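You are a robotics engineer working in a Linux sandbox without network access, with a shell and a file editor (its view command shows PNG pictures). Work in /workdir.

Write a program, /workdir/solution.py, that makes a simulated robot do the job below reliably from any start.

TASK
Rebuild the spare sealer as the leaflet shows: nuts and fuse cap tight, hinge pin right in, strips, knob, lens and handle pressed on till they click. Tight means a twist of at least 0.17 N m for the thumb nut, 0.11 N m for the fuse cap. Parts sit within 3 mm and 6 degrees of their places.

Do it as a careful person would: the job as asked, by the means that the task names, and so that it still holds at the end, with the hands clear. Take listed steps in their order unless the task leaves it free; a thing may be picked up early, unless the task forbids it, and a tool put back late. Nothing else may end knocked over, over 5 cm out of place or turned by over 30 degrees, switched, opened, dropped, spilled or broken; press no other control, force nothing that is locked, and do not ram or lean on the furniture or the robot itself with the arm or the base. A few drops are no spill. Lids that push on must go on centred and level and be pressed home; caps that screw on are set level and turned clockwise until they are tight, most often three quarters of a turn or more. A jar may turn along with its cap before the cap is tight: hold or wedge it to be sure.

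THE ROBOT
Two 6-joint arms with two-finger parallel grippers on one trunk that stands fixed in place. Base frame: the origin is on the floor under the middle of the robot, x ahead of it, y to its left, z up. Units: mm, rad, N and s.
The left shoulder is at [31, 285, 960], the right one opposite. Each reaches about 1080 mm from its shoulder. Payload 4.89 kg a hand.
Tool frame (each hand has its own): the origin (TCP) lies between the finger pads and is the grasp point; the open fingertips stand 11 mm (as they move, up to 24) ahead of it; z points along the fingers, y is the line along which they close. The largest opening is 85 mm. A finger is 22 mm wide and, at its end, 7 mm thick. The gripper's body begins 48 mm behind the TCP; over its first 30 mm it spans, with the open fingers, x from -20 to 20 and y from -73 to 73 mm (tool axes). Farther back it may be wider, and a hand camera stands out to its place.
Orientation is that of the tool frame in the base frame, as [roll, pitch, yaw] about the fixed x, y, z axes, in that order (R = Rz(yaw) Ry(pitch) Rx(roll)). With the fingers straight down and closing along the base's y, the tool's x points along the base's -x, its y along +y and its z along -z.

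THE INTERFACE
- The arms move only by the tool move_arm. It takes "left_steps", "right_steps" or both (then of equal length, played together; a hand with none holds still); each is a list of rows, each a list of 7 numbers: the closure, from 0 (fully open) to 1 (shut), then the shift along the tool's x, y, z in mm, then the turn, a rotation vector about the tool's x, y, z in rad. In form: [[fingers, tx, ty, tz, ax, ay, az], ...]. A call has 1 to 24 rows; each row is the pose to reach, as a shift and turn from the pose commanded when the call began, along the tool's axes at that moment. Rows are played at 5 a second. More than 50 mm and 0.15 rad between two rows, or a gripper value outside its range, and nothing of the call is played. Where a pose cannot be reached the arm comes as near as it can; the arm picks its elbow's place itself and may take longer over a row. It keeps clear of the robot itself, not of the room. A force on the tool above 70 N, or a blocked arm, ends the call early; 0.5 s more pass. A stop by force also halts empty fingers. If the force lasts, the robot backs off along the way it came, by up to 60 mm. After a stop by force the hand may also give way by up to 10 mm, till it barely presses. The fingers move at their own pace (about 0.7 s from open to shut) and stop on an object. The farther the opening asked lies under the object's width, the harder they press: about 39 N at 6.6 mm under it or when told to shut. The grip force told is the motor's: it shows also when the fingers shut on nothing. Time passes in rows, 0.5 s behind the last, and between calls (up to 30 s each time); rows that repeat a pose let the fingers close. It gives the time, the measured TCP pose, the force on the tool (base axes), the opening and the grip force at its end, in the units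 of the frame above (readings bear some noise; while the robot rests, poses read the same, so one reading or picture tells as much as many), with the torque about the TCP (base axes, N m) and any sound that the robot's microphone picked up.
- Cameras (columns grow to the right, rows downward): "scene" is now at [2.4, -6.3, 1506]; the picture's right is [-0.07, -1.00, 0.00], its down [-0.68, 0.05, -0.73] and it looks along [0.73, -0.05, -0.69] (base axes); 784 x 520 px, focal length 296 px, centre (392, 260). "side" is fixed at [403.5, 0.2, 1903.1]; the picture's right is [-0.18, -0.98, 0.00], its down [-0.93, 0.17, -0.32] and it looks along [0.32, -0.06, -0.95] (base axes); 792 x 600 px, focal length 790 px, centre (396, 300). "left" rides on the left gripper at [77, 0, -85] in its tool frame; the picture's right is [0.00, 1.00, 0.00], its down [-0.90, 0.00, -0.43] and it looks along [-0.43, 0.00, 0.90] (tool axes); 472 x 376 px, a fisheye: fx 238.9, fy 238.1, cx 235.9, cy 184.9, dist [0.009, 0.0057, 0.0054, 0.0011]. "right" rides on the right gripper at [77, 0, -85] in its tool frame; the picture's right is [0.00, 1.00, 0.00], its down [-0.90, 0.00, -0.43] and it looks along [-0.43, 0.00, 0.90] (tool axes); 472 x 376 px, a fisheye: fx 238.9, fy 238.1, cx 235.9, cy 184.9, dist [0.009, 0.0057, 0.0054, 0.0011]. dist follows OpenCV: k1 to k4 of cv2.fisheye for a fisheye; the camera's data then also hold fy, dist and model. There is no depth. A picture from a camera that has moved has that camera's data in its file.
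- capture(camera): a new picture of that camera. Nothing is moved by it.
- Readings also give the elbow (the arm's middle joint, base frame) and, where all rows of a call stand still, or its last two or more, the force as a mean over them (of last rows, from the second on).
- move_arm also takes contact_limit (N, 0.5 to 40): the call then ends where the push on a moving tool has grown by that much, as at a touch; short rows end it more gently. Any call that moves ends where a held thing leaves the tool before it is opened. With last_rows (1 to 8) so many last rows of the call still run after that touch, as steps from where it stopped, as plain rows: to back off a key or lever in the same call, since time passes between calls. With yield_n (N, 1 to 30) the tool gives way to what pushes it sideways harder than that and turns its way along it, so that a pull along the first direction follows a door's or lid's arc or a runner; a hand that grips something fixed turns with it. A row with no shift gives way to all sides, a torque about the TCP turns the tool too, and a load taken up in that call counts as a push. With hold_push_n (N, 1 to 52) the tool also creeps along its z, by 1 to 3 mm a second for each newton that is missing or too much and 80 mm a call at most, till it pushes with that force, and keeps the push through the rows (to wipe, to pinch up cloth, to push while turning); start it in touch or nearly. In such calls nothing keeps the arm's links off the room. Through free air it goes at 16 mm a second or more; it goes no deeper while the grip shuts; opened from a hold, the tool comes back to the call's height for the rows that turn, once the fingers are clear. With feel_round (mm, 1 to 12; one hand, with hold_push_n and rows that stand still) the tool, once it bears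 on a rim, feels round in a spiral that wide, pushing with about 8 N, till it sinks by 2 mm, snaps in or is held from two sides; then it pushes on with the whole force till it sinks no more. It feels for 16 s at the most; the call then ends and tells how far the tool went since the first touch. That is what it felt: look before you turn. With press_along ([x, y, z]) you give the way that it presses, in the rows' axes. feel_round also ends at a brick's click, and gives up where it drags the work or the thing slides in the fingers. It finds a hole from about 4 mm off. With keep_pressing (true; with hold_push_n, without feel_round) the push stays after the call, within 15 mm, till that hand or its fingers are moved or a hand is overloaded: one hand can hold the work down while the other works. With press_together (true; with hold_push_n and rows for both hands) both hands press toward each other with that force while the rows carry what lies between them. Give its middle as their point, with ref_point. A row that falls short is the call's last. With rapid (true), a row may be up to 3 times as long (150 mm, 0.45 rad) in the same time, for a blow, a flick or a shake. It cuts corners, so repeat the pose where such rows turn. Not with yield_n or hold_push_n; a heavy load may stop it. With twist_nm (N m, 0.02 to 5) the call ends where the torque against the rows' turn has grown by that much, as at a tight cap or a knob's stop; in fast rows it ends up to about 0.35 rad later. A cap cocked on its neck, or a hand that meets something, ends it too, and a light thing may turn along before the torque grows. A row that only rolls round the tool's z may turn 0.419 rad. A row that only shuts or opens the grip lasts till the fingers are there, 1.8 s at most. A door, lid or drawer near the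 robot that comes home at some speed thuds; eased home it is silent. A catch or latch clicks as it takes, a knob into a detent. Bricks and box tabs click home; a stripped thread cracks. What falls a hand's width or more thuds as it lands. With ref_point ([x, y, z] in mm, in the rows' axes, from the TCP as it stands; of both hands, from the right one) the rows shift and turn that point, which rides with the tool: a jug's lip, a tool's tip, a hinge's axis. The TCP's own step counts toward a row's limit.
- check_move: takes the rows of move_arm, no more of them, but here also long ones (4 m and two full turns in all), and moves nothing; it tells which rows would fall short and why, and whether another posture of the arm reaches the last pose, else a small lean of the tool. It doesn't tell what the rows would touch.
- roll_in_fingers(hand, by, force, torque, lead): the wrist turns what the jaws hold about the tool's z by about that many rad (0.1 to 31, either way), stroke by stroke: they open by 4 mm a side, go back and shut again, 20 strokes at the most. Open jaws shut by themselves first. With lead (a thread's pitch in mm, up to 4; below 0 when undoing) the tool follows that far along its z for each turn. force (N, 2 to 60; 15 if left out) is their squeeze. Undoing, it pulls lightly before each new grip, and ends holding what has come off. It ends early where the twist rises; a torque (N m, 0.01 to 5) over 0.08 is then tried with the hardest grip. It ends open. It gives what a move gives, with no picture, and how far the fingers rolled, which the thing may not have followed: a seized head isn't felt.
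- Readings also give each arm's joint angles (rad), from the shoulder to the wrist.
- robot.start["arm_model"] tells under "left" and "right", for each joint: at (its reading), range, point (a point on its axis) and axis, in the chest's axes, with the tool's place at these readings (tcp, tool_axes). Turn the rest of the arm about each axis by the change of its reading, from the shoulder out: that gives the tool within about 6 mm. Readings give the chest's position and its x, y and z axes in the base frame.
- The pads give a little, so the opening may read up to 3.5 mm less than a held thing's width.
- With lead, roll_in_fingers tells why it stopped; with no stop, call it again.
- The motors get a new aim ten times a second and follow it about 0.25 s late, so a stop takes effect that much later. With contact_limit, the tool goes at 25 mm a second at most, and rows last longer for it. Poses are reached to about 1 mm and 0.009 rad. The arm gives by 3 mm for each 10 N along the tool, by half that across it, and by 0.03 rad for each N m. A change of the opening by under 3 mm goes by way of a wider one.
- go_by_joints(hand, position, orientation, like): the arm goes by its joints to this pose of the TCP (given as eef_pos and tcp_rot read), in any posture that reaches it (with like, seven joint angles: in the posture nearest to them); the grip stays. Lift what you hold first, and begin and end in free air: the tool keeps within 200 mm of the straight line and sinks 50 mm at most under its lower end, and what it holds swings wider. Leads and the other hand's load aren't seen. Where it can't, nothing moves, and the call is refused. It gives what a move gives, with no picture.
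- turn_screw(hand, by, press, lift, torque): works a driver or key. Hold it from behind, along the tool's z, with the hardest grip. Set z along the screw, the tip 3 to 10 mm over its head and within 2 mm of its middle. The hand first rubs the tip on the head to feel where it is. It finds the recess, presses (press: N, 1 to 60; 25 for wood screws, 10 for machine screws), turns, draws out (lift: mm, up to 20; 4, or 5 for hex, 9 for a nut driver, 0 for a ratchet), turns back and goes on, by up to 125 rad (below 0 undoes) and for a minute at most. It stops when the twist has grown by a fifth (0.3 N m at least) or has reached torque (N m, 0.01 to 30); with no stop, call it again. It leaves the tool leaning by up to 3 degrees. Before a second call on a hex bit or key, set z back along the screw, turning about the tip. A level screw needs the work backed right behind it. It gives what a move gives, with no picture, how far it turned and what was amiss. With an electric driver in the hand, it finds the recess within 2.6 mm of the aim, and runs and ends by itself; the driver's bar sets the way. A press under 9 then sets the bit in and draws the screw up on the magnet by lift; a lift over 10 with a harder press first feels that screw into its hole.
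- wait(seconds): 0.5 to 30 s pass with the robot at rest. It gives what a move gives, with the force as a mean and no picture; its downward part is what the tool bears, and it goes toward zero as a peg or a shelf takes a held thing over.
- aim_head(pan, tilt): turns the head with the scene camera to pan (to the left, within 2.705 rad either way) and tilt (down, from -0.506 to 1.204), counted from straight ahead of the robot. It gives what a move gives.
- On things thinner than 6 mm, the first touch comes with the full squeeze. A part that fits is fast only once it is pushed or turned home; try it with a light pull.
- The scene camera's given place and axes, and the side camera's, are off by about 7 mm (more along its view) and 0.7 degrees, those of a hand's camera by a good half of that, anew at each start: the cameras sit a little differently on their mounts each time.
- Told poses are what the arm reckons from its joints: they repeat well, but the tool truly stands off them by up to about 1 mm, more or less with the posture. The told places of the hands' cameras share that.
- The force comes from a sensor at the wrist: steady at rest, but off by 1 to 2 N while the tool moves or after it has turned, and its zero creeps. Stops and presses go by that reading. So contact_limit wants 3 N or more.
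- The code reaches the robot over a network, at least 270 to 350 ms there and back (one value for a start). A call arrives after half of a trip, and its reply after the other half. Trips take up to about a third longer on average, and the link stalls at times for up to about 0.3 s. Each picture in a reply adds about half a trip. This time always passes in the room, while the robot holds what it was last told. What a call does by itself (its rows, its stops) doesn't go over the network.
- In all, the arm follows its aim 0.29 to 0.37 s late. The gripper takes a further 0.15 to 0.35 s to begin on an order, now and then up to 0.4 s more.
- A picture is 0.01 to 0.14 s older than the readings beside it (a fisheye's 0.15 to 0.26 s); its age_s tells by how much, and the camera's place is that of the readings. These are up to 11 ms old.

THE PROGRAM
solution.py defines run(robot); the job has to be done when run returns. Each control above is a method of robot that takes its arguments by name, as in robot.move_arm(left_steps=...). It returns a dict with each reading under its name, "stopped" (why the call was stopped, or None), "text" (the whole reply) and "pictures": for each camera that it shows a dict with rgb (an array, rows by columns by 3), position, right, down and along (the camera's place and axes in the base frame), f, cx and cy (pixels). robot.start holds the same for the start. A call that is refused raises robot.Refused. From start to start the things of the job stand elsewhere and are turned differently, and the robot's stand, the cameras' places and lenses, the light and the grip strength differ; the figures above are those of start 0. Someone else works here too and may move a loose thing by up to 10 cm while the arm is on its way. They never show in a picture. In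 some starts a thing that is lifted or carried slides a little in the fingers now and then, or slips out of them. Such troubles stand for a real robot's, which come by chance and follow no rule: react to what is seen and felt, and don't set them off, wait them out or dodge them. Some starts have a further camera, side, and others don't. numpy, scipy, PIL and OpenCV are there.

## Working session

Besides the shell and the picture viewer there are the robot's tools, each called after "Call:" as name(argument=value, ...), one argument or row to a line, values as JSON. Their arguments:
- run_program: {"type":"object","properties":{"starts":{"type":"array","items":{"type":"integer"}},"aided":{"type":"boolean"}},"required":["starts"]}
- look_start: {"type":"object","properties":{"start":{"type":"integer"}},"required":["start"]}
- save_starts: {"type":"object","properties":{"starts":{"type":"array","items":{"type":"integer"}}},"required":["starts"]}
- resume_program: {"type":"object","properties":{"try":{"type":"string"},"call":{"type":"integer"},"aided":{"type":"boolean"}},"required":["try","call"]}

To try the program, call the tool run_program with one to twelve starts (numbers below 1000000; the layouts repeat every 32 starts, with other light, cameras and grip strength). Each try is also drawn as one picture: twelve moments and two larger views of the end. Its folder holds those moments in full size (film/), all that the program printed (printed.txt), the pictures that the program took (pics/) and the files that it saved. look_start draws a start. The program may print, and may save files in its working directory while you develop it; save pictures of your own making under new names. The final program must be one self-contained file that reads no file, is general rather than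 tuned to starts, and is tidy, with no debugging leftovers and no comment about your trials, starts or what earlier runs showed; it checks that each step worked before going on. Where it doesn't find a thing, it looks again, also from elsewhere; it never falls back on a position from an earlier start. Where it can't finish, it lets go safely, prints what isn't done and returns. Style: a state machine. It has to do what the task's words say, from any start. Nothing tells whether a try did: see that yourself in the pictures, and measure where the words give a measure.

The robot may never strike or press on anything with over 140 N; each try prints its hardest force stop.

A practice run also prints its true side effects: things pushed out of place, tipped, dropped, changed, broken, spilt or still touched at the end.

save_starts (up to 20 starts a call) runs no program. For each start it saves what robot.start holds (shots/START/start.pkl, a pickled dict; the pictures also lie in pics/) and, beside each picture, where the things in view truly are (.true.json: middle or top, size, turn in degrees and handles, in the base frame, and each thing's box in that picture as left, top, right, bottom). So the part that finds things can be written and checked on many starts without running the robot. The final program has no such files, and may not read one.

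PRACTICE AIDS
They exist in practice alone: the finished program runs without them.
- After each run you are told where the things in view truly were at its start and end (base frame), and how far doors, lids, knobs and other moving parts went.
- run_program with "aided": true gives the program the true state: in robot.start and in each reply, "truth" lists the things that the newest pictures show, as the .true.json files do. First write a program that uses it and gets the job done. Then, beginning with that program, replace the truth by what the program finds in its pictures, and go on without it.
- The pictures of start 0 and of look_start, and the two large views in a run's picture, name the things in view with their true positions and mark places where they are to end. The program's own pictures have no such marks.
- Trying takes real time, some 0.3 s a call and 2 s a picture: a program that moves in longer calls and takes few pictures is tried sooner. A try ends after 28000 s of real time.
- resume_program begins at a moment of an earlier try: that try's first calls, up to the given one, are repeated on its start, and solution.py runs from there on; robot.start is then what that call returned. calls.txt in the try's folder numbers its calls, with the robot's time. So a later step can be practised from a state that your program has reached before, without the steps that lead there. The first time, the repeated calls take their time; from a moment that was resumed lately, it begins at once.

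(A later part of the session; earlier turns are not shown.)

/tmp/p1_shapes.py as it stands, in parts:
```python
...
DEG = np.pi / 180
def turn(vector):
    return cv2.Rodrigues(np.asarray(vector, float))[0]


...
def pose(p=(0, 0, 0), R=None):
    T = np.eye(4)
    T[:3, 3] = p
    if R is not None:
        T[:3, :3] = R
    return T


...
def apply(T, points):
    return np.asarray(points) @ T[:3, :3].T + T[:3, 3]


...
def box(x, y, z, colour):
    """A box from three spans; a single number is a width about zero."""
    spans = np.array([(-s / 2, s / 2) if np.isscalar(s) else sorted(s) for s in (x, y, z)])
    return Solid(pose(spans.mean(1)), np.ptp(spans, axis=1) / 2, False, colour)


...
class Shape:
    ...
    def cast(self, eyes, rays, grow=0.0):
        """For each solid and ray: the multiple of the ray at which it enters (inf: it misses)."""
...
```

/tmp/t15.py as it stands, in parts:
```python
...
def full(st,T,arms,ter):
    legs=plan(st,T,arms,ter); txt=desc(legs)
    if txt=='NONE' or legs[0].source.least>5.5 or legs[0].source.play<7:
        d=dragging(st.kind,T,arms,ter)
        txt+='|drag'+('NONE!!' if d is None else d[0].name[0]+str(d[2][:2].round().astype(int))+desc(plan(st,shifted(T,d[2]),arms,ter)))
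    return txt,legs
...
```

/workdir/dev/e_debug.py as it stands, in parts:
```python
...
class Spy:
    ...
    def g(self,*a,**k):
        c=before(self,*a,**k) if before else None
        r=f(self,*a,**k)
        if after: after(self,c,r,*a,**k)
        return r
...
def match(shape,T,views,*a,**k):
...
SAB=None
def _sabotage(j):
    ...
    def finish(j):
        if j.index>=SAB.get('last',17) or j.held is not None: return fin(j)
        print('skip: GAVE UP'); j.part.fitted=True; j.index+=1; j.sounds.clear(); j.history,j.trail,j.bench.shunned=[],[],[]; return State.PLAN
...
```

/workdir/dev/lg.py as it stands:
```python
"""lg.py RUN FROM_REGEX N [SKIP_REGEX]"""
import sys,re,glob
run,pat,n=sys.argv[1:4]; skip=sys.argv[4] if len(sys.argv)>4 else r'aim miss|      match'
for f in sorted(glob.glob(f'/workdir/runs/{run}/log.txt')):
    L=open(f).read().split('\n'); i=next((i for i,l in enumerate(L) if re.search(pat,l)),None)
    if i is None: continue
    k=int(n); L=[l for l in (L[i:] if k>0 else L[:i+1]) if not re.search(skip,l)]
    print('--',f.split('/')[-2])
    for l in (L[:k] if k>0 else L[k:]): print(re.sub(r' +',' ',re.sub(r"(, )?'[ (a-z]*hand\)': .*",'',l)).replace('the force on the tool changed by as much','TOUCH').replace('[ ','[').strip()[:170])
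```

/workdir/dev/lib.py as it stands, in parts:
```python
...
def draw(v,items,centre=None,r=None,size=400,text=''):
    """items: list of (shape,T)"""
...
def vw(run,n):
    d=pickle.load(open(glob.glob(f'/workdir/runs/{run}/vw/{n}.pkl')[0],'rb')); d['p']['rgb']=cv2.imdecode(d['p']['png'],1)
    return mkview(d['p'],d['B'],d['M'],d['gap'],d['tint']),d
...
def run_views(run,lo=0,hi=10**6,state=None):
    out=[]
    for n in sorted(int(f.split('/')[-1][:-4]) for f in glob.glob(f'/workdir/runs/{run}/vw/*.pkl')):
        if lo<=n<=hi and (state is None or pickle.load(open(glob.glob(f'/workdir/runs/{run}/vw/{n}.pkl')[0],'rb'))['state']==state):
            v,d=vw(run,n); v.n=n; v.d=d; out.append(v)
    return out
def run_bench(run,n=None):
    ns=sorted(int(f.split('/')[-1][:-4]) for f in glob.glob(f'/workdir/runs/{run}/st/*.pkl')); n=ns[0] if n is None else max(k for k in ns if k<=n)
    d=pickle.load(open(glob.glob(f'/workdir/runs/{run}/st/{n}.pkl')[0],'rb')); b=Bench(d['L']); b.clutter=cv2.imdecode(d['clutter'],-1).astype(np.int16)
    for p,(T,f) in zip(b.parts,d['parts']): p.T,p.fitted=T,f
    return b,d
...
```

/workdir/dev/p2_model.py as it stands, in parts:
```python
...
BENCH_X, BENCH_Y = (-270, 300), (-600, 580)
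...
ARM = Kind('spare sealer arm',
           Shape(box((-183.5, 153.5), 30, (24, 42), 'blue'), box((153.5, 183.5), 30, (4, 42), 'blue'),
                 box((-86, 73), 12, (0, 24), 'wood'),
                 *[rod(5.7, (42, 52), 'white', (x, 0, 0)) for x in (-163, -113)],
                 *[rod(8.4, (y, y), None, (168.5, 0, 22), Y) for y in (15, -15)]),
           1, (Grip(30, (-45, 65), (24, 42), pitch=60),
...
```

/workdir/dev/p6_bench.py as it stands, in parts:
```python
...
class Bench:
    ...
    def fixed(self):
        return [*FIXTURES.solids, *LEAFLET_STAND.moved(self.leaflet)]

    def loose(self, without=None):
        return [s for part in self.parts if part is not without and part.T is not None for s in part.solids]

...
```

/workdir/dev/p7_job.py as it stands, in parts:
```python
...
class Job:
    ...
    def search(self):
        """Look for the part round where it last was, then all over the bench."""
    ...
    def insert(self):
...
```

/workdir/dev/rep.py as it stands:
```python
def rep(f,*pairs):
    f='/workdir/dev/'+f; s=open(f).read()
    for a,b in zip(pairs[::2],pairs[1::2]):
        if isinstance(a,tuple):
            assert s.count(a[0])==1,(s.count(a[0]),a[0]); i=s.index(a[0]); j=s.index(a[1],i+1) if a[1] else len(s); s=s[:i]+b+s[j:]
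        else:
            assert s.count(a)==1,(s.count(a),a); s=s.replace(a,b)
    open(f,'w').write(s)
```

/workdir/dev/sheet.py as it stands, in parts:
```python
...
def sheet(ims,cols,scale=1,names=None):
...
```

```bash
cd /workdir/dev; python3 - <<'E'
from rep import rep
rep('e_debug.py',"if j.index>=SAB.get('last',17) or j.held is not None: return fin(j)","if j.index>=SAB.get('last',17) or j.held is not None or j.bench.parts[17].fitted: return fin(j)")
E
cd ..; python3 dev/lg.py 016_start25 '== search 6' 40 'aim miss|      match| [lr][0-9]+ '; python3 dev/lg.py 016_start24 '== search 8' 16 'aim miss|      match| [lr][0-9]+ '
```

```text
-- 016_start25
== search 6 glass cloth cover t491.7 call228 cpu55
#230 capture right [[16.9, 265.9, 9.2, -164, 180]]
#232 capture right [[16.9, 265.9, 9.2, -164, 180]]
#234 capture right [[16.9, 265.9, 9.2, -164, 180]]
#236 capture right [[16.9, 265.9, 9.2, -164, 180]]
#240 capture left [[17.8, 266.7, 9.3, -164, 180]]
#242 capture left [[17.8, 266.7, 9.3, -164, 180]]
HUNT 8 0.33 [17.7 266.9 8.5] tilt 0 dir 16; 0.33 [17.7 266.9 8.5] tilt 0 dir 16; 0.33 [17.7 266.9 8.5] tilt 0 dir 16; 0.33 [17.7 266.9 8.5] tilt 0 dir 16;
ATSEAT 6 [6.87 12.17] 0.03 2.95
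#244 capture left [[17.8, 266.7, 9.3, -164, 180]]
#246 capture left [[17.8, 266.7, 9.3, -164, 180]]
#248 capture left [[17.8, 266.7, 9.3, -164, 180]]
#250 capture left [[17.8, 266.7, 9.3, -164, 180]]
HUNT 8 0.24 [20.3 269.9 8.5] tilt 0 dir 16; 0.24 [20.4 269.9 8.5] tilt 0 dir 16; 0.23 [13.7 268. 8.5] tilt 0 dir 16; 0.23 [13.6 267.9 8.5] tilt 0 dir 16;
#252 capture left [[17.8, 266.7, 9.3, -164, 180]]
#254 capture left [[17.8, 266.7, 9.3, -164, 180]]
#256 capture left [[17.8, 266.7, 9.3, -164, 180]]
#260 capture right [[16.9, 265.9, 9.2, -164, 180]]
HUNT 0
ATSEAT 4 [2.19 14.63] 0.03 3.75
FOUND None true [[16.9, 265.9, 9.2, -164, 180]]
#262 capture right [[16.9, 265.9, 9.2, -164, 180]]
#264 capture right [[16.9, 265.9, 9.2, -164, 180]]
#266 capture right [[16.9, 265.9, 9.2, -164, 180]]
#268 capture right [[16.9, 265.9, 9.2, -164, 180]]
#270 capture right [[16.9, 265.9, 9.2, -164, 180]]
#272 capture right [[16.9, 265.9, 9.2, -164, 180]]
#274 capture right [[16.9, 265.9, 9.2, -164, 180]]
#278 capture left [[17.8, 266.7, 9.3, -164, 180]]
#280 capture left [[17.8, 266.7, 9.3, -164, 180]]
#282 capture left [[17.8, 266.7, 9.3, -164, 180]]
#286 capture right [[16.9, 265.9, 9.2, -164, 180]]
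#288 capture right [[16.9, 265.9, 9.2, -164, 180]]
#290 capture right [[16.9, 265.9, 9.2, -164, 180]]
#292 capture right [[16.9, 265.9, 9.2, -164, 180]]
#294 capture right [[16.9, 265.9, 9.2, -164, 180]]
#296 capture right [[16.9, 265.9, 9.2, -164, 180]]
#298 capture right [[16.9, 265.9, 9.2, -164, 180]]
#300 capture right [[16.9, 265.9, 9.2, -164, 180]]
HUNT 8 0.29 [17.1 268.8 8.5] tilt 0 dir 16; 0.28 [17.1 268.8 8.5] tilt 0 dir 16; 0.28 [17.2 268.8 8.5] tilt 0 dir 16; 0.27 [17.2 268.8 8.5] tilt 0 dir 16;
-- 016_start24
== search 8 clamp strip t961.1 call424 cpu97
#426 capture left [[50.9, 14.9, 64.3, -90, 0], [-24.6, 288.8, 12.3, -114, 180]]
#428 capture left [[50.9, 14.9, 64.3, -90, 0], [-24.6, 288.8, 12.3, -114, 180]]
#430 capture left [[50.9, 14.9, 64.3, -90, 0], [-24.6, 288.8, 12.3, -114, 180]]
#432 capture left [[50.9, 14.9, 64.3, -90, 0], [-24.6, 288.8, 12.3, -114, 180]]
#434 capture left [[50.9, 14.9, 64.3, -90, 0], [-24.6, 288.8, 12.3, -114, 180]]
#436 capture left [[50.9, 14.9, 64.3, -90, 0], [-24.6, 288.8, 12.3, -114, 180]]
HUNT 24 0.41 [58.1 12.2 69. ] tilt 107 dir 90; 0.40 [-22.3 287.5 13.5] tilt 0 dir 66; 0.40 [-22.3 287.5 13.5] tilt 0 dir 66; 0.38 [-17.8 297.2 13.5] tilt 0 dir 66;
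ATSEAT 6 [1.83 2.54] 0.02 3.45
#438 capture left [[50.9, 14.9, 64.3, -90, 0], [-24.6, 288.8, 12.3, -114, 180]]
#440 capture left [[50.9, 14.9, 64.3, -90, 0], [-24.6, 288.8, 12.3, -114, 180]]
#442 capture left [[50.9, 14.9, 64.3, -90, 0], [-24.6, 288.8, 12.3, -114, 180]]
#444 capture left [[50.9, 14.9, 64.3, -90, 0], [-24.6, 288.8, 12.3, -114, 180]]
HUNT 6 0.19 [55.1 -25.3 83.6] tilt 3 dir 90; 0.18 [61.3 14.9 81.1] tilt 109 dir -90; 0.16 [58.8 16.1 75.1] tilt 104 dir 91; 0.15 [39.4 15.1 79.2] tilt 104 dir 90;
#446 capture left [[50.9, 14.9, 64.3, -90, 0], [-24.6, 288.8, 12.3, -114, 180]]
#448 capture left [[50.9, 14.9, 64.3, -90, 0], [-24.6, 288.8, 12.3, -114, 180]]
```

```bash
cd /workdir; for b in 008 009 010 011 012 013 014 015; do echo "batch $b: $(ls -d runs/${b}_* | wc -l) runs, sabotage: $(grep -l SABOTAGE runs/${b}_*/log.txt 2>/dev/null | wc -l)"; done; python3 dev/sm.py '0[01]*' 'SLIP|slipped' 190 2>/dev/null | awk '/^--/{h=$2;next} /^[0-9]/{print h": "$0}' | grep -v '^016' | tail -50
```

```text
batch 008: 1 runs, sabotage: 0
batch 009: 10 runs, sabotage: 0
batch 010: 1 runs, sabotage: 0
batch 011: 3 runs, sabotage: 0
batch 012: 8 runs, sabotage: 0
batch 013: 3 runs, sabotage: 0
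batch 014: 6 runs, sabotage: 0
batch 015: 12 runs, sabotage: 0
010_start7: 3 element #101 left o24 SLIP o20 feel o1 C1(-1.0,0.0)-14
011_start12: 7 strip #298 left o9 snap o1 press SLIP pop !left hand was held up: stopped in row 6 
011_start5: 7 strip #320 right SLIP !right hand was held up: stopped in row 1
011_start5: 8 strip #328 left set_d right right SLIP !right hand was held up: stopped in row 1
011_start5: 17 handle #557 right SLIP !right hand was held up: stopped in row 8
011_start7: 3 element #116 left SLIP !left hand was held up: stopped in row 9 
011_start7: 16 pin #492 right SLIP !right hand was held up: stopped in row 9
012_start12: 6 cover #192 left SLIP !left hand was held up: stopped in row 17
012_start3: 6 cover #217 right SLIP !right hand was held up: stopped in row 5
012_start3: 7 strip #225 left SLIP !left hand was held up: stopped in row 9 
012_start3: 15 arm #388 right SLIP !right hand was held up: stopped in row 1
014_start21: 5 nut #247 r0 !left hand was held up: arm fell short F(z6 t0/0 e2) r0 o20 o16 feel o4 SLIP !row 1 steps farther than a row can; noth F(z80 t4/0 e1) TFalse TFalse TFalse SLIP !row 1 steps far
014_start3: 6 cover #287 r4 SLIP !right hand was held up: stopped in row 6 F(z8 t0/0 e1) r3 SLIP !right hand was held up: stopped in row 6 F(z8 t1/0 e1) r3 SLIP !right hand was held up: stopped in row 6
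014_start5: 6 cover #374 l1>r3 set_d r3 SLIP !right hand was held up: stopped in row 9 F(z8 t0/0 e1) r3 H(1,3,1d) o20 o0 C4(1.3,0.1)82
014_start5: 8 strip #459 l0>r1 set_d SLIP !left hand was held up: stopped in row 8  F(z14 t0/0 e1) l0>r1 set_d r1 o12 snap o0 C4(0.1,1.0)81
014_start8: 5 nut #403 r0 o19 o6 TFalse SLIP !row 1 steps farther than a row can; noth F(z76 t2/0 e2) TTrue C1(0.3,0.6)66
015_start10: 16 pin #517 r1 SLIP !right hand was held up: stopped in row 1 F(z6 t85/19 e1) r1 o52 o8 press
015_start14: 3 element #110 r1 SLIP !right hand was held up: stopped in row 8 F(z21 t1/0 e2) r1 o25 o4 C4(0.8,0.1)89
015_start14: 17 handle #577 l0 SLIP !left hand was held up: stopped in row 10 F(z10 t180) l5^>r5w21>r5w21^>l4 hand set_d SLIP !right hand was held up: stopped in row 1 F(z10 t0) l1 o14 o10 feel o10 !did 
015_start3: 6 cover #309 r4 SLIP !right hand was held up: stopped in row 1 F(z8 t0/0 e1) r3 o19 o2 feel o0 C4(1.4,0.7)85
015_start3: 7 strip #361 l0>r3 set_d r3 SLIP !right hand was held up: stopped in row 1 F(z14 t0/0 e1) NONE drag !is hard to get at F(z14 t0/0 e1) r3 o12 snap o0 C4(1.0,0.6)87
```

```bash
cd /workdir; cat > dev/slips.py <<'E'
import glob,re,sys
num=lambda s:[float(x) for x in re.findall(r'-?\d+\.?\d*',s)]
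for f in sorted(glob.glob(f'/workdir/runs/{sys.argv[1]}/log.txt')):
    L=open(f).read().split('\n'); st=''; g=None; prev=0
    for l in L:
        if l.startswith('=='): st=l
        m=re.match(r' +#(\d+) t(\d+) [lr](\d+) .*> (\[.*?\]) F.* g (\S+) (\S+)',l)
        if m:
            F=float(m[6])
            if F>10 and prev<10: g=(int(m[2]),num(m[4]),float(m[5]))
            prev=F
            if 'left the tool' in l and 'screw' not in st:
                p=num(m[4]); print(f.split('/')[-2],*st.split()[1:3],st.split()[-4],'dt',int(m[2])-g[0],'rows',re.search(r'row \d+',l)[0],'/',m[3],'from',[round(x) for x in g[1]],'to',[round(x) for x in p],'grip',g[2],F)
E
python3 dev/slips.py '01[1-6]*'
```

```text
011_start12 press 7 strip dt 0 rows row 6 / 12 from [52, 34, 116] to [52, 34, 116] grip 0.0 29.0
011_start5 insert 7 strip dt 3 rows row 11 / 17 from [-158, 321, 43] to [-34, 139, 126] grip 4.9 32.2
011_start5 insert 8 strip dt 2 rows row 11 / 11 from [-55, 284, 44] to [6, 21, 133] grip 4.9 36.0
011_start5 insert 17 handle dt 3 rows row 8 / 13 from [-170, 419, 27] to [-78, 292, 86] grip 39.9 35.9
011_start7 insert 3 element dt 2 rows row 9 / 9 from [-160, -1, 40] to [27, 14, 122] grip 4.9 25.6
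011_start7 insert 16 pin dt 3 rows row 9 / 14 from [-233, -398, 27] to [-119, -232, 89] grip 16.0 25.5
012_start12 insert 6 cover dt 4 rows row 17 / 18 from [-44, 255, 29] to [28, 24, 123] grip 22.1 26.8
012_start3 insert 6 cover dt 2 rows row 5 / 24 from [-74, 236, 29] to [-71, 237, 75] grip 22.1 26.8
012_start3 insert 7 strip dt 2 rows row 9 / 21 from [-38, 365, 43] to [-18, 293, 102] grip 5.3 30.1
012_start3 insert 15 arm dt 2 rows row 10 / 16 from [-212, 1, 52] to [-108, 4, 127] grip 29.9 29.4
014_start21 pick 5 nut dt 3 rows row 7 / 7 from [29, -104, 97] to [31, -104, 120] grip 24.8 17.3
014_start3 insert 6 cover dt 2 rows row 6 / 24 from [-74, 234, 29] to [-72, 235, 79] grip 22.1 27.8
014_start3 insert 6 cover dt 2 rows row 6 / 23 from [-88, 228, 27] to [-86, 229, 81] grip 22.1 27.1
014_start3 insert 6 cover dt 2 rows row 6 / 23 from [-90, 220, 27] to [-88, 222, 84] grip 22.1 26.8
014_start3 insert 6 cover dt 2 rows row 6 / 22 from [-92, 221, 27] to [-90, 223, 81] grip 22.1 27.8
014_start5 insert 6 cover dt 3 rows row 9 / 19 from [-7, 278, 28] to [3, 205, 115] grip 22.0 34.2
014_start5 set_down 8 strip dt 3 rows row 8 / 13 from [16, 457, 36] to [-8, 427, 80] grip 4.9 36.0
015_start10 insert 16 pin dt 4 rows row 15 / 23 from [-28, -404, 28] to [-54, -249, 79] grip 15.6 18.0
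015_start14 insert 3 element dt 3 rows row 8 / 14 from [-150, -22, 38] to [-100, -12, 94] grip 4.7 27.7
015_start14 insert 17 handle dt 2 rows row 10 / 21 from [-193, 386, 26] to [-137, 325, 74] grip 40.0 28.6
015_start14 set_down 17 handle dt 0 rows row 12 / 12 from [-188, 254, 83] to [-188, 254, 83] grip 0.0 27.0
015_start3 insert 6 cover dt 4 rows row 10 / 23 from [-74, 237, 30] to [-63, 225, 109] grip 22.1 27.3
015_start3 insert 7 strip dt 2 rows row 10 / 19 from [-98, 259, 44] to [-54, 186, 109] grip 4.8 28.3
016_start27 insert 3 element dt 3 rows row 8 / 13 from [-150, 6, 40] to [-81, 10, 106] grip 4.7 30.2
016_start27 insert 4 nut dt 4 rows row 16 / 24 from [30, -241, 28] to [29, -117, 147] grip 24.5 34.8
016_start29 hand_over 17 handle dt 7 rows row 1 / 4 from [-223, 333, 40] to [-145, 111, 119] grip 22.1 35.8
```

```bash
cd /workdir; for s in 6 23 25 27 28 29 30; do python3 dev/lg.py 016_start$s '== search 15' 14 'aim miss|      match| [lr][0-9]+ ' | awk '/^--|^==|HUNT/{print} /capture/{if(!c++)print}' | cut -c1-170 | head -4; done; cat dev/sheet.py
```

```text
-- 016_start6
== search 15 spare sealer arm t1691.5 call741 cpu161
#743 capture right [[-10.3, 8.1, 85.4, -92, 143]]
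HUNT 32 0.19 [-2.1 -41.3 94.7] tilt 22 dir 84; 0.18 [1.8 40.2 100.1] tilt 19 dir -88; 0.16 [-2.5 -41.6 94.6] tilt 11 dir -94; 0.16 [0.7 -39.3 105.3] tilt 2 dir -91;
-- 016_start23
== search 15 spare sealer arm t1303.3 call574 cpu149
#576 capture right []
HUNT 36 0.27 [6.6 97.6 83.2] tilt 6 dir -85; 0.22 [6.4 97.5 83.3] tilt 5 dir 94; 0.18 [5.4 94.7 92.3] tilt 17 dir -86; 0.17 [2. 37.6 100.8] tilt 93 dir -89;
-- 016_start25
== search 15 spare sealer arm t2162.6 call953 cpu186
#955 capture right [[-148.9, -0.2, 44.2, -90, 0]]
HUNT 53 0.55 [-148.5 0.4 44.1] tilt 0 dir -90; 0.55 [-148.5 0.4 44.1] tilt 0 dir -90; 0.54 [-148.5 0.4 44.1] tilt 0 dir -90; 0.54 [-148.5 0.4 44.1] tilt 0 dir -90;
-- 016_start27
== search 15 spare sealer arm t1828.1 call758 cpu225
#760 capture right [[-3.7, 6.6, 81.9, -95, 108]]
HUNT 37 0.29 [-10.5 9.6 104. ] tilt 106 dir -98; 0.24 [-9.2 24.7 104.7] tilt 106 dir -99; 0.24 [-12.9 1.7 108.9] tilt 105 dir -97; 0.23 [-9.6 25.1 106. ] tilt 105 dir -99
-- 016_start28
== search 15 spare sealer arm t1352.8 call573 cpu123
#575 capture right [[-90.8, 2.4, 19.1, -89, 105]]
HUNT 43 0.38 [-90. 3.3 15.2] tilt 9 dir -89; 0.38 [-90.1 3.4 15.2] tilt 9 dir -89; 0.31 [-89.4 3.4 15.9] tilt 7 dir -89; 0.30 [-92.4 4. 21. ] tilt 27 dir -89;
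-- 016_start29
== search 15 spare sealer arm t1185.1 call523 cpu98
#525 capture right [[-212.9, -0.6, 35.4, -90, 0]]
HUNT 43 0.45 [-211.8 -0. 35.6] tilt 0 dir -90; 0.44 [-211.8 -0. 35.7] tilt 0 dir -90; 0.44 [-211.8 -0. 35.6] tilt 0 dir -90; 0.44 [-211.8 0. 35.6] tilt 0 dir -90;
-- 016_start30
== search 15 spare sealer arm t1435.9 call621 cpu133
#623 capture left [[10.1, 16.3, 94.5, -86, 74]]
HUNT 39 0.23 [-2.4 15.8 96.3] tilt 9 dir -86; 0.20 [-1.8 15.8 96.4] tilt 9 dir -86; 0.20 [-2.8 0.8 94.4] tilt 4 dir -88; 0.20 [-3.3 1.2 93.2] tilt 1 dir -88;
import sys,pickle,cv2,numpy as np
def load(f):
    return pickle.load(open(f,'rb'))['rgb'][...,::-1].copy() if f.endswith('pkl') else cv2.imread(f)
def sheet(ims,cols,scale=1,names=None):
    o=[]
    for i,im in enumerate(ims):
        im=cv2.resize(im,None,fx=scale,fy=scale,interpolation=cv2.INTER_CUBIC if scale>=1 else cv2.INTER_AREA)
        if names: cv2.putText(im,names[i],(4,14),0,0.45,(0,255,255),1)
        o.append(im)
    H=max(i.shape[0] for i in o);W=max(i.shape[1] for i in o)
    o=[np.pad(i,((0,H-i.shape[0]),(0,W-i.shape[1]),(0,0))) for i in o]
    while len(o)%cols:o.append(o[0]*0)
    return np.vstack([np.hstack(o[i:i+cols]) for i in range(0,len(o),cols)])
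if __name__=='__main__':
    out,cols,scale,*fs=sys.argv[1:]
    cv2.imwrite(out,sheet([load(f) for f in fs],int(cols),float(scale),[f.replace('runs/','').replace('pics/','')[:-4] for f in fs]))
```

```bash
cd /workdir; cat > /tmp/a1.py <<'E'
import sys; sys.path.insert(0,'/workdir/dev')
from lib import *
ims=[];names=[]
for a in sys.argv[1:]:
    r,n=a.split(':'); v,d=vw(r if '_' in r else '016_start'+r,n); ims.append(np.asarray(d['p']['rgb'])[...,::-1].copy()); names.append(a)
cv2.imwrite('/workdir/v/a.png',sheet(ims,3,1,names))
E
python3 /tmp/a1.py 6:743 6:745 23:576 27:760 28:575 30:623
```

```text
(no output)
```

View /workdir/v/a.png

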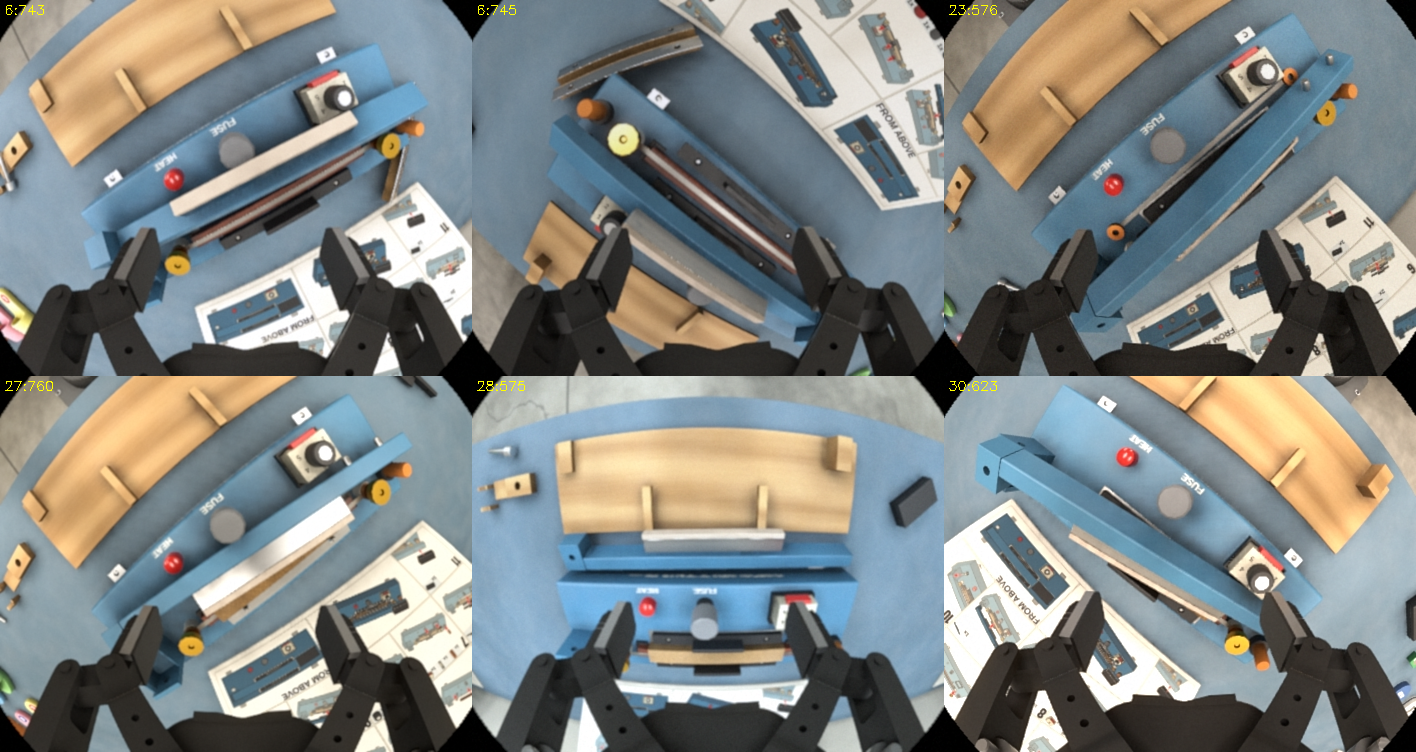

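```bash
cd /workdir; cat dev/p1_shapes.py | sed -n 60,212p; cat > /tmp/a2.py <<'E'
import sys; sys.path.insert(0,'/workdir/dev')
from lib import *
vs=run_views('016_start28',575,600,'search')
print([v.n for v in vs],vs[0].d['true'],ARM.shape.middle)
t=vs[0].d['true'][0]
ims=[]
T=pose(t[:3],turn(Z*t[3]*DEG)@turn(X*-t[4]*DEG))@pose(-ARM.shape.middle)
for v in vs[6:10]: ims.append(draw(v,[(ARM.shape,T)],apply(T,(70 if v.C[1,3]<0 else -70,0,15)),60,480,str(v.n)))
cv2.imwrite('/workdir/v/a.png',sheet(ims,2))
E
python3 /tmp/a2.py
```

```text
def about(point, vector):
    """The motion that turns by a rotation vector about a point."""
    R = turn(vector)
    return pose(point - R @ point, R)


def yaw_of(T):
    return np.arctan2(T[1, 0], T[0, 0])


def wrap(angle):
    return (angle + np.pi) % (2 * np.pi) - np.pi


def norm(v):
    return np.sqrt(np.einsum('...i,...i', v, v))


def unit(v):
    return v / np.maximum(norm(v), 1e-9)[..., None]


# --------------------------------------------------------------------------
# Shapes made of boxes and cylinders
# --------------------------------------------------------------------------
class Solid:
    """A box, or a cylinder along its own z. A solid of no colour only adds its outline."""

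    def __init__(self, T, half, is_round, colour):
        self.T, self.half, self.is_round, self.colour = T, np.array(half, float), is_round, colour

    def edges(self):
        """Points on the sharp edges, and the edges' directions there."""
        points, ways = [], []
        if self.is_round:
            a = np.linspace(0, 2 * np.pi, int(np.clip(3 * self.half[0], 12, 32)), endpoint=False)
            ring = np.c_[np.cos(a), np.sin(a), 0 * a]
            for z in {-self.half[2], self.half[2]}:
                points.append(ring * self.half[0] + Z * z)
                ways.append(np.cross(Z, ring))
        else:
            for i, way in enumerate(np.eye(3)):
                n = int(min(self.half[i] / 1.4, 8 + self.half[i] / 5))
                along = ((np.arange(n) + 1) / (n + 1) * 2 - 1)[:, None] * way
                for a, b in ((1, 1), (1, -1), (-1, 1), (-1, -1)):
                    points.append((along + np.roll((0, a, b), i)) * self.half)
                    ways.append(np.tile(way, (n, 1)))
        return apply(self.T, np.vstack(points)), np.vstack(ways) @ self.T[:3, :3].T

    def flanks(self, eye):
        """Points on the two lines that bound a cylinder as seen from the eye."""
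        e = apply(inverse(self.T), eye)
        r, n = self.half[0], int(min(self.half[2] / 1.2, 14))
        spread = np.arccos(min(r / max(norm(e[:2]), 1e-6), 1))
        a = np.repeat(np.arctan2(e[1], e[0]) + np.array([-spread, spread]), n)
        z = np.tile(((np.arange(n) + 1) / (n + 1) * 2 - 1) * self.half[2], 2)
        return apply(self.T, np.c_[r * np.cos(a), r * np.sin(a), z]), np.tile(self.T[:3, 2], (2 * n, 1))


def box(x, y, z, colour):
    """A box from three spans; a single number is a width about zero."""
    spans = np.array([(-s / 2, s / 2) if np.isscalar(s) else sorted(s) for s in (x, y, z)])
    return Solid(pose(spans.mean(1)), np.ptp(spans, axis=1) / 2, False, colour)


def rod(diameter, span, colour, at=(0, 0, 0), axis=Z):
    """A cylinder over a span along an axis through a point."""
    R = turn(np.cross(Z, axis) * np.pi / 2)
    return Solid(pose(np.array(at) + axis * np.mean(span), R),
                 (diameter / 2, diameter / 2, abs(span[1] - span[0]) / 2), True, colour)


def link(a, b, thickness, width):
    """A box between two joints in the y-z plane."""
    a, b = np.array([0, *a], float), np.array([0, *b], float)
    R = turn(X * np.arctan2(b[2] - a[2], b[1] - a[1]))
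    return Solid(pose((a + b) / 2, R), np.array([width, norm(b - a) + 0.8 * thickness, thickness]) / 2, False, 'black')


class Shape:
    def __init__(self, *solids):
        self.solids = solids
        self.R = np.array([s.T[:3, :3] for s in solids])
        self.centre = np.array([s.T[:3, 3] for s in solids])
        self.half = np.array([s.half for s in solids])
        self.is_round = np.array([s.is_round for s in solids])
        self.colours = np.array([s.colour or '' for s in solids])

    @cached_property
    def edges(self):
        return tuple(np.vstack(p) for p in zip(*(s.edges() for s in self.solids)))

    @cached_property
    def middle(self):
        return (self.edges[0].min(0) + self.edges[0].max(0)) / 2

    @cached_property
    def radius(self):
        return norm(self.edges[0] - self.middle).max()

    def moved(self, T):
        return [Solid(T @ s.T, s.half, s.is_round, s.colour) for s in self.solids]

    def local(self, points):
        return (np.atleast_2d(points) - self.centre[:, None]) @ self.R

    def distance(self, points):
        """How far the points lie outside the shape; below zero inside it."""
        q = np.abs(self.local(points))
        k = self.is_round
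        q[k, :, 0], q[k, :, 1] = norm(q[k, :, :2]), 0
        q -= self.half[:, None]
        return (norm(np.maximum(q, 0)) + np.minimum(q.max(2), 0)).min(0)

    def cast(self, eyes, rays, grow=0.0):
        """For each solid and ray: the multiple of the ray at which it enters (inf: it misses)."""
        o = self.local(eyes).astype(np.float32)
        d = np.atleast_2d(rays).astype(np.float32) @ self.R.astype(np.float32) + np.float32(1e-9)
        o, d = np.broadcast_arrays(o, d)
        half = np.maximum(self.half + grow, 0.01)[:, None].astype(np.float32)
        mid, span = -o / d, half / np.abs(d)
        k = self.is_round
        if k.any():
            dd = d[k, :, 0] ** 2 + d[k, :, 1] ** 2
            miss = (o[k, :, 0] * d[k, :, 1] - o[k, :, 1] * d[k, :, 0]) ** 2 / dd
            chord = (half[k, :, 0] ** 2 - miss) / dd
            mid[k, :, 0] = mid[k, :, 1] = -(o[k, :, 0] * d[k, :, 0] + o[k, :, 1] * d[k, :, 1]) / dd
            span[k, :, 0] = span[k, :, 1] = np.sign(chord) * np.sqrt(np.abs(chord))
        a, b = mid - span, mid + span
        enter = np.maximum(np.maximum(a[..., 0], a[..., 1]), a[..., 2])
        leave = np.minimum(np.minimum(b[..., 0], b[..., 1]), b[..., 2])
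        return np.where((enter <= leave) & (enter > 0), enter, np.inf)

    def paint(self, eyes, rays):
        """The colour that each ray meets ('' for none), and at which multiple of the ray."""
        hits = self.cast(eyes, rays)
        hits[self.colours == ''] = np.inf
        return np.where(np.isfinite(hits.min(0)), self.colours[hits.argmin(0)], ''), hits.min(0)

    def outline(self, eye):
        """The edge points that the eye sees, and the edges' directions."""
        pieces = [self.edges] + [s.flanks(eye) for s in self.solids if s.is_round and s.colour]
        points, ways = (np.vstack(p) for p in zip(*pieces))
        seen = self.cast(eye, points - eye, -0.15).min(0) > 1 - 0.3 / norm(points - eye)
        return points[seen], ways[seen]


def lattice(xs, ys, z):
    """The points of a level grid, indexed by x and then y."""
    x, y = np.meshgrid(xs, ys, indexing='ij')
    return np.stack([x, y, np.full(x.shape, z)], axis=-1).astype(np.float32)
[575, 577, 579, 581, 583, 585, 587, 589, 591, 593, 595, 597, 599] [[-90.8, 2.4, 19.1, -89, 105]] [ 0.  0. 26.]
```

View /workdir/v/a.png

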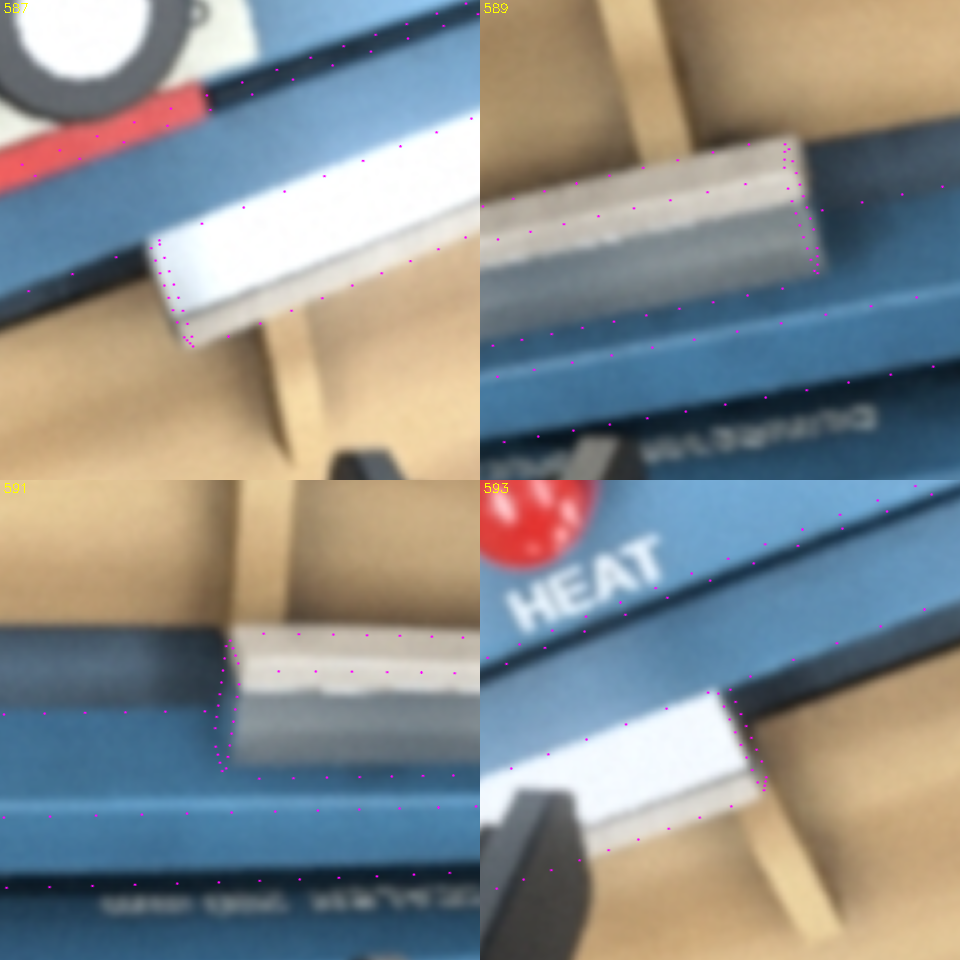

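```bash
cd /workdir; sed -n 1,58p dev/p1_shapes.py; mkdir -p dev/bak3; cp dev/p[0-9]_*.py dev/e_debug.py dev/bak3/; cat > dev/eps.py <<'E'
"""collect search episodes -> eps.pkl"""
import glob,re,pickle,sys,numpy as np
eps=[]
for f in sorted(sum((glob.glob(f'/workdir/runs/{g}/log.txt') for g in sys.argv[1:]),[])):
    run=f.split('/')[-2]; cur=None; seen=[]
    for l in open(f):
        if l.startswith('== search'): cur=dict(run=run,index=int(l.split()[2]),call=int(l.split()[-2][4:]),groups=[[]],true=None)
        elif l.startswith('=='):
            if cur and cur['true']:
                key=(cur['index'],np.array(cur['true'])[:,:3].sum(0))
                if not any(k[0]==key[0] and np.abs(k[1]-key[1]).max()<4 for k in seen): seen.append(key); cur['groups']=[g for g in cur['groups'] if g]; eps.append(cur)
            cur=None
        elif cur:
            m=re.match(r' +#(\d+) capture \w+ (.*)',l)
            if m:
                cur['groups'][-1].append(int(m[1])); t=eval(m[2] or '[]')
                if len(t)>len(cur['true'] or []): cur['true']=t
            elif l.startswith('HUNT'): cur['groups'].append([])
            elif l.startswith('FOUND') and not cur['true'] and 'None' not in l:
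                n=[float(x) for x in re.findall(r'-?\d+\.?\d*',l)]; cur['true']=[n[:3]+[n[4],n[3]]]; cur['guess']=1
pickle.dump(eps,open('/workdir/dev/eps.pkl','wb'))
import collections; print(len(eps),sorted(collections.Counter(e['index'] for e in eps).items()))
E
python3 dev/eps.py '014*' '015*' '016*'; ls runs/014_start3/vw | head -3
```

```text
from copy import copy
from dataclasses import dataclass
from enum import Enum, auto
from functools import cached_property, lru_cache
from itertools import product

import cv2
import numpy as np

cv2.setNumThreads(1)


class Mishap(Exception):
    """Something did not go as it should; the step is taken up again from a fresh look."""


# --------------------------------------------------------------------------
# Poses: 4 x 4 matrices, mm and rad
# --------------------------------------------------------------------------
X, Y, Z = np.eye(3)
DEG = np.pi / 180


def turn(vector):
    return cv2.Rodrigues(np.asarray(vector, float))[0]


def turn_vector(R):
    return cv2.Rodrigues(np.ascontiguousarray(R, float))[0].ravel()


def pose(p=(0, 0, 0), R=None):
    T = np.eye(4)
    T[:3, 3] = p
    if R is not None:
        T[:3, :3] = R
    return T


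def flat(x, y, z, yaw=0.0):
    return pose((x, y, z), turn(Z * yaw))


def inverse(T):
    return pose(-T[:3, :3].T @ T[:3, 3], T[:3, :3].T)


def apply(T, points):
    return np.asarray(points) @ T[:3, :3].T + T[:3, 3]


def carried(poses, points):
    """The same points at each of several poses."""
    poses = poses.astype(np.float32)
    return points.astype(np.float32) @ poses[:, :3, :3].transpose(0, 2, 1) + poses[:, None, :3, 3]


def shifted(T, shift):
141 [(0, 20), (1, 5), (2, 2), (3, 17), (4, 2), (5, 6), (6, 20), (7, 20), (8, 13), (11, 2), (13, 1), (14, 7), (15, 11), (16, 7), (17, 8)]
100.pkl
107.pkl
109.pkl
```

```bash
cd /workdir/dev; python3 - <<'E'
from rep import rep
rep('p2_model.py',"box((-86, 73), 12, (0, 24), 'wood'),","box((-86.5, 73.5), 12, (6, 24), 'metal'), box((-86.5, 73.5), 12, (0, 6), 'white'),")
E
cat > n1.py <<'E'
from lib import *
TABLE=box(BENCH_X,(-800,800),(-20,0),'table')
def painted(view,solids):
    eye,rays=view.C[:3,3],view.rays.reshape(-1,3)@view.C[:3,:3].T
    names,depth=np.full(len(rays),'','U8'),np.full(len(rays),1e4,np.float32)
    for s in solids:
        if s.colour:
            c=s.T[:3,3]-eye
            some=np.flatnonzero(np.square(rays@c)>c@c-s.half@s.half)
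            hits=Shape(s).cast(eye,rays[some])[0]
            nearer=hits<depth[some]
            names[some[nearer]],depth[some[nearer]]=s.colour,hits[nearer]
    return names.reshape(view.rays.shape[:2]),depth.reshape(view.rays.shape[:2])
def novelty(view,solids):
    names,depth=painted(view,solids); size=view.rgb.shape[1::-1]
    usual=np.zeros(size[::-1],np.uint8)
    for name in np.unique(names):
        where=cv2.dilate(cv2.resize((names==name).astype(np.uint8),size,interpolation=cv2.INTER_NEAREST),np.ones((4,4)),anchor=(1,1))
        usual=np.maximum(usual,where*view.likeness.get(name,np.uint8(255)))
    return usual,depth
def load(e,g=0):
    b,d=run_bench(e['run'],e['call']); vs=[]
    for n in e['groups'][g]:
        v,dd=vw(e['run'],n); v.n=n; vs.append(v)
    for p,(T,f) in zip(b.parts,dd['parts']): p.T,p.fitted=T,f
    part=b.parts[e['index']]; part.T=None
    return b,part,vs
eps=pickle.load(open('/workdir/dev/eps.pkl','rb'))
if __name__=='__main__':
    ims=[]
    for r,i,c in (('016_start6',15,('blue','metal','white')),('016_start25',6,('white','wood','white')),('016_start26',8,('black',)*3)):
        e=[e for e in eps if e['run']==r and e['index']==i][0]
        b,part,vs=load(e); v=vs[0]
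        t=time.time(); usual,depth=novelty(v,[TABLE]+b.fixed()+b.loose(part)); print(time.time()-t)
        ims+=[v.rgb[...,::-1].copy(),cv2.merge([usual]*3),cv2.merge([((v.likeness[k].astype(int)-usual+255)//2).astype(np.uint8) for k in c])]
    cv2.imwrite('/workdir/v/a.png',sheet(ims,3))
E
python3 n1.py
```

```text
0.02376079559326172
0.022259235382080078
0.023627042770385742
```

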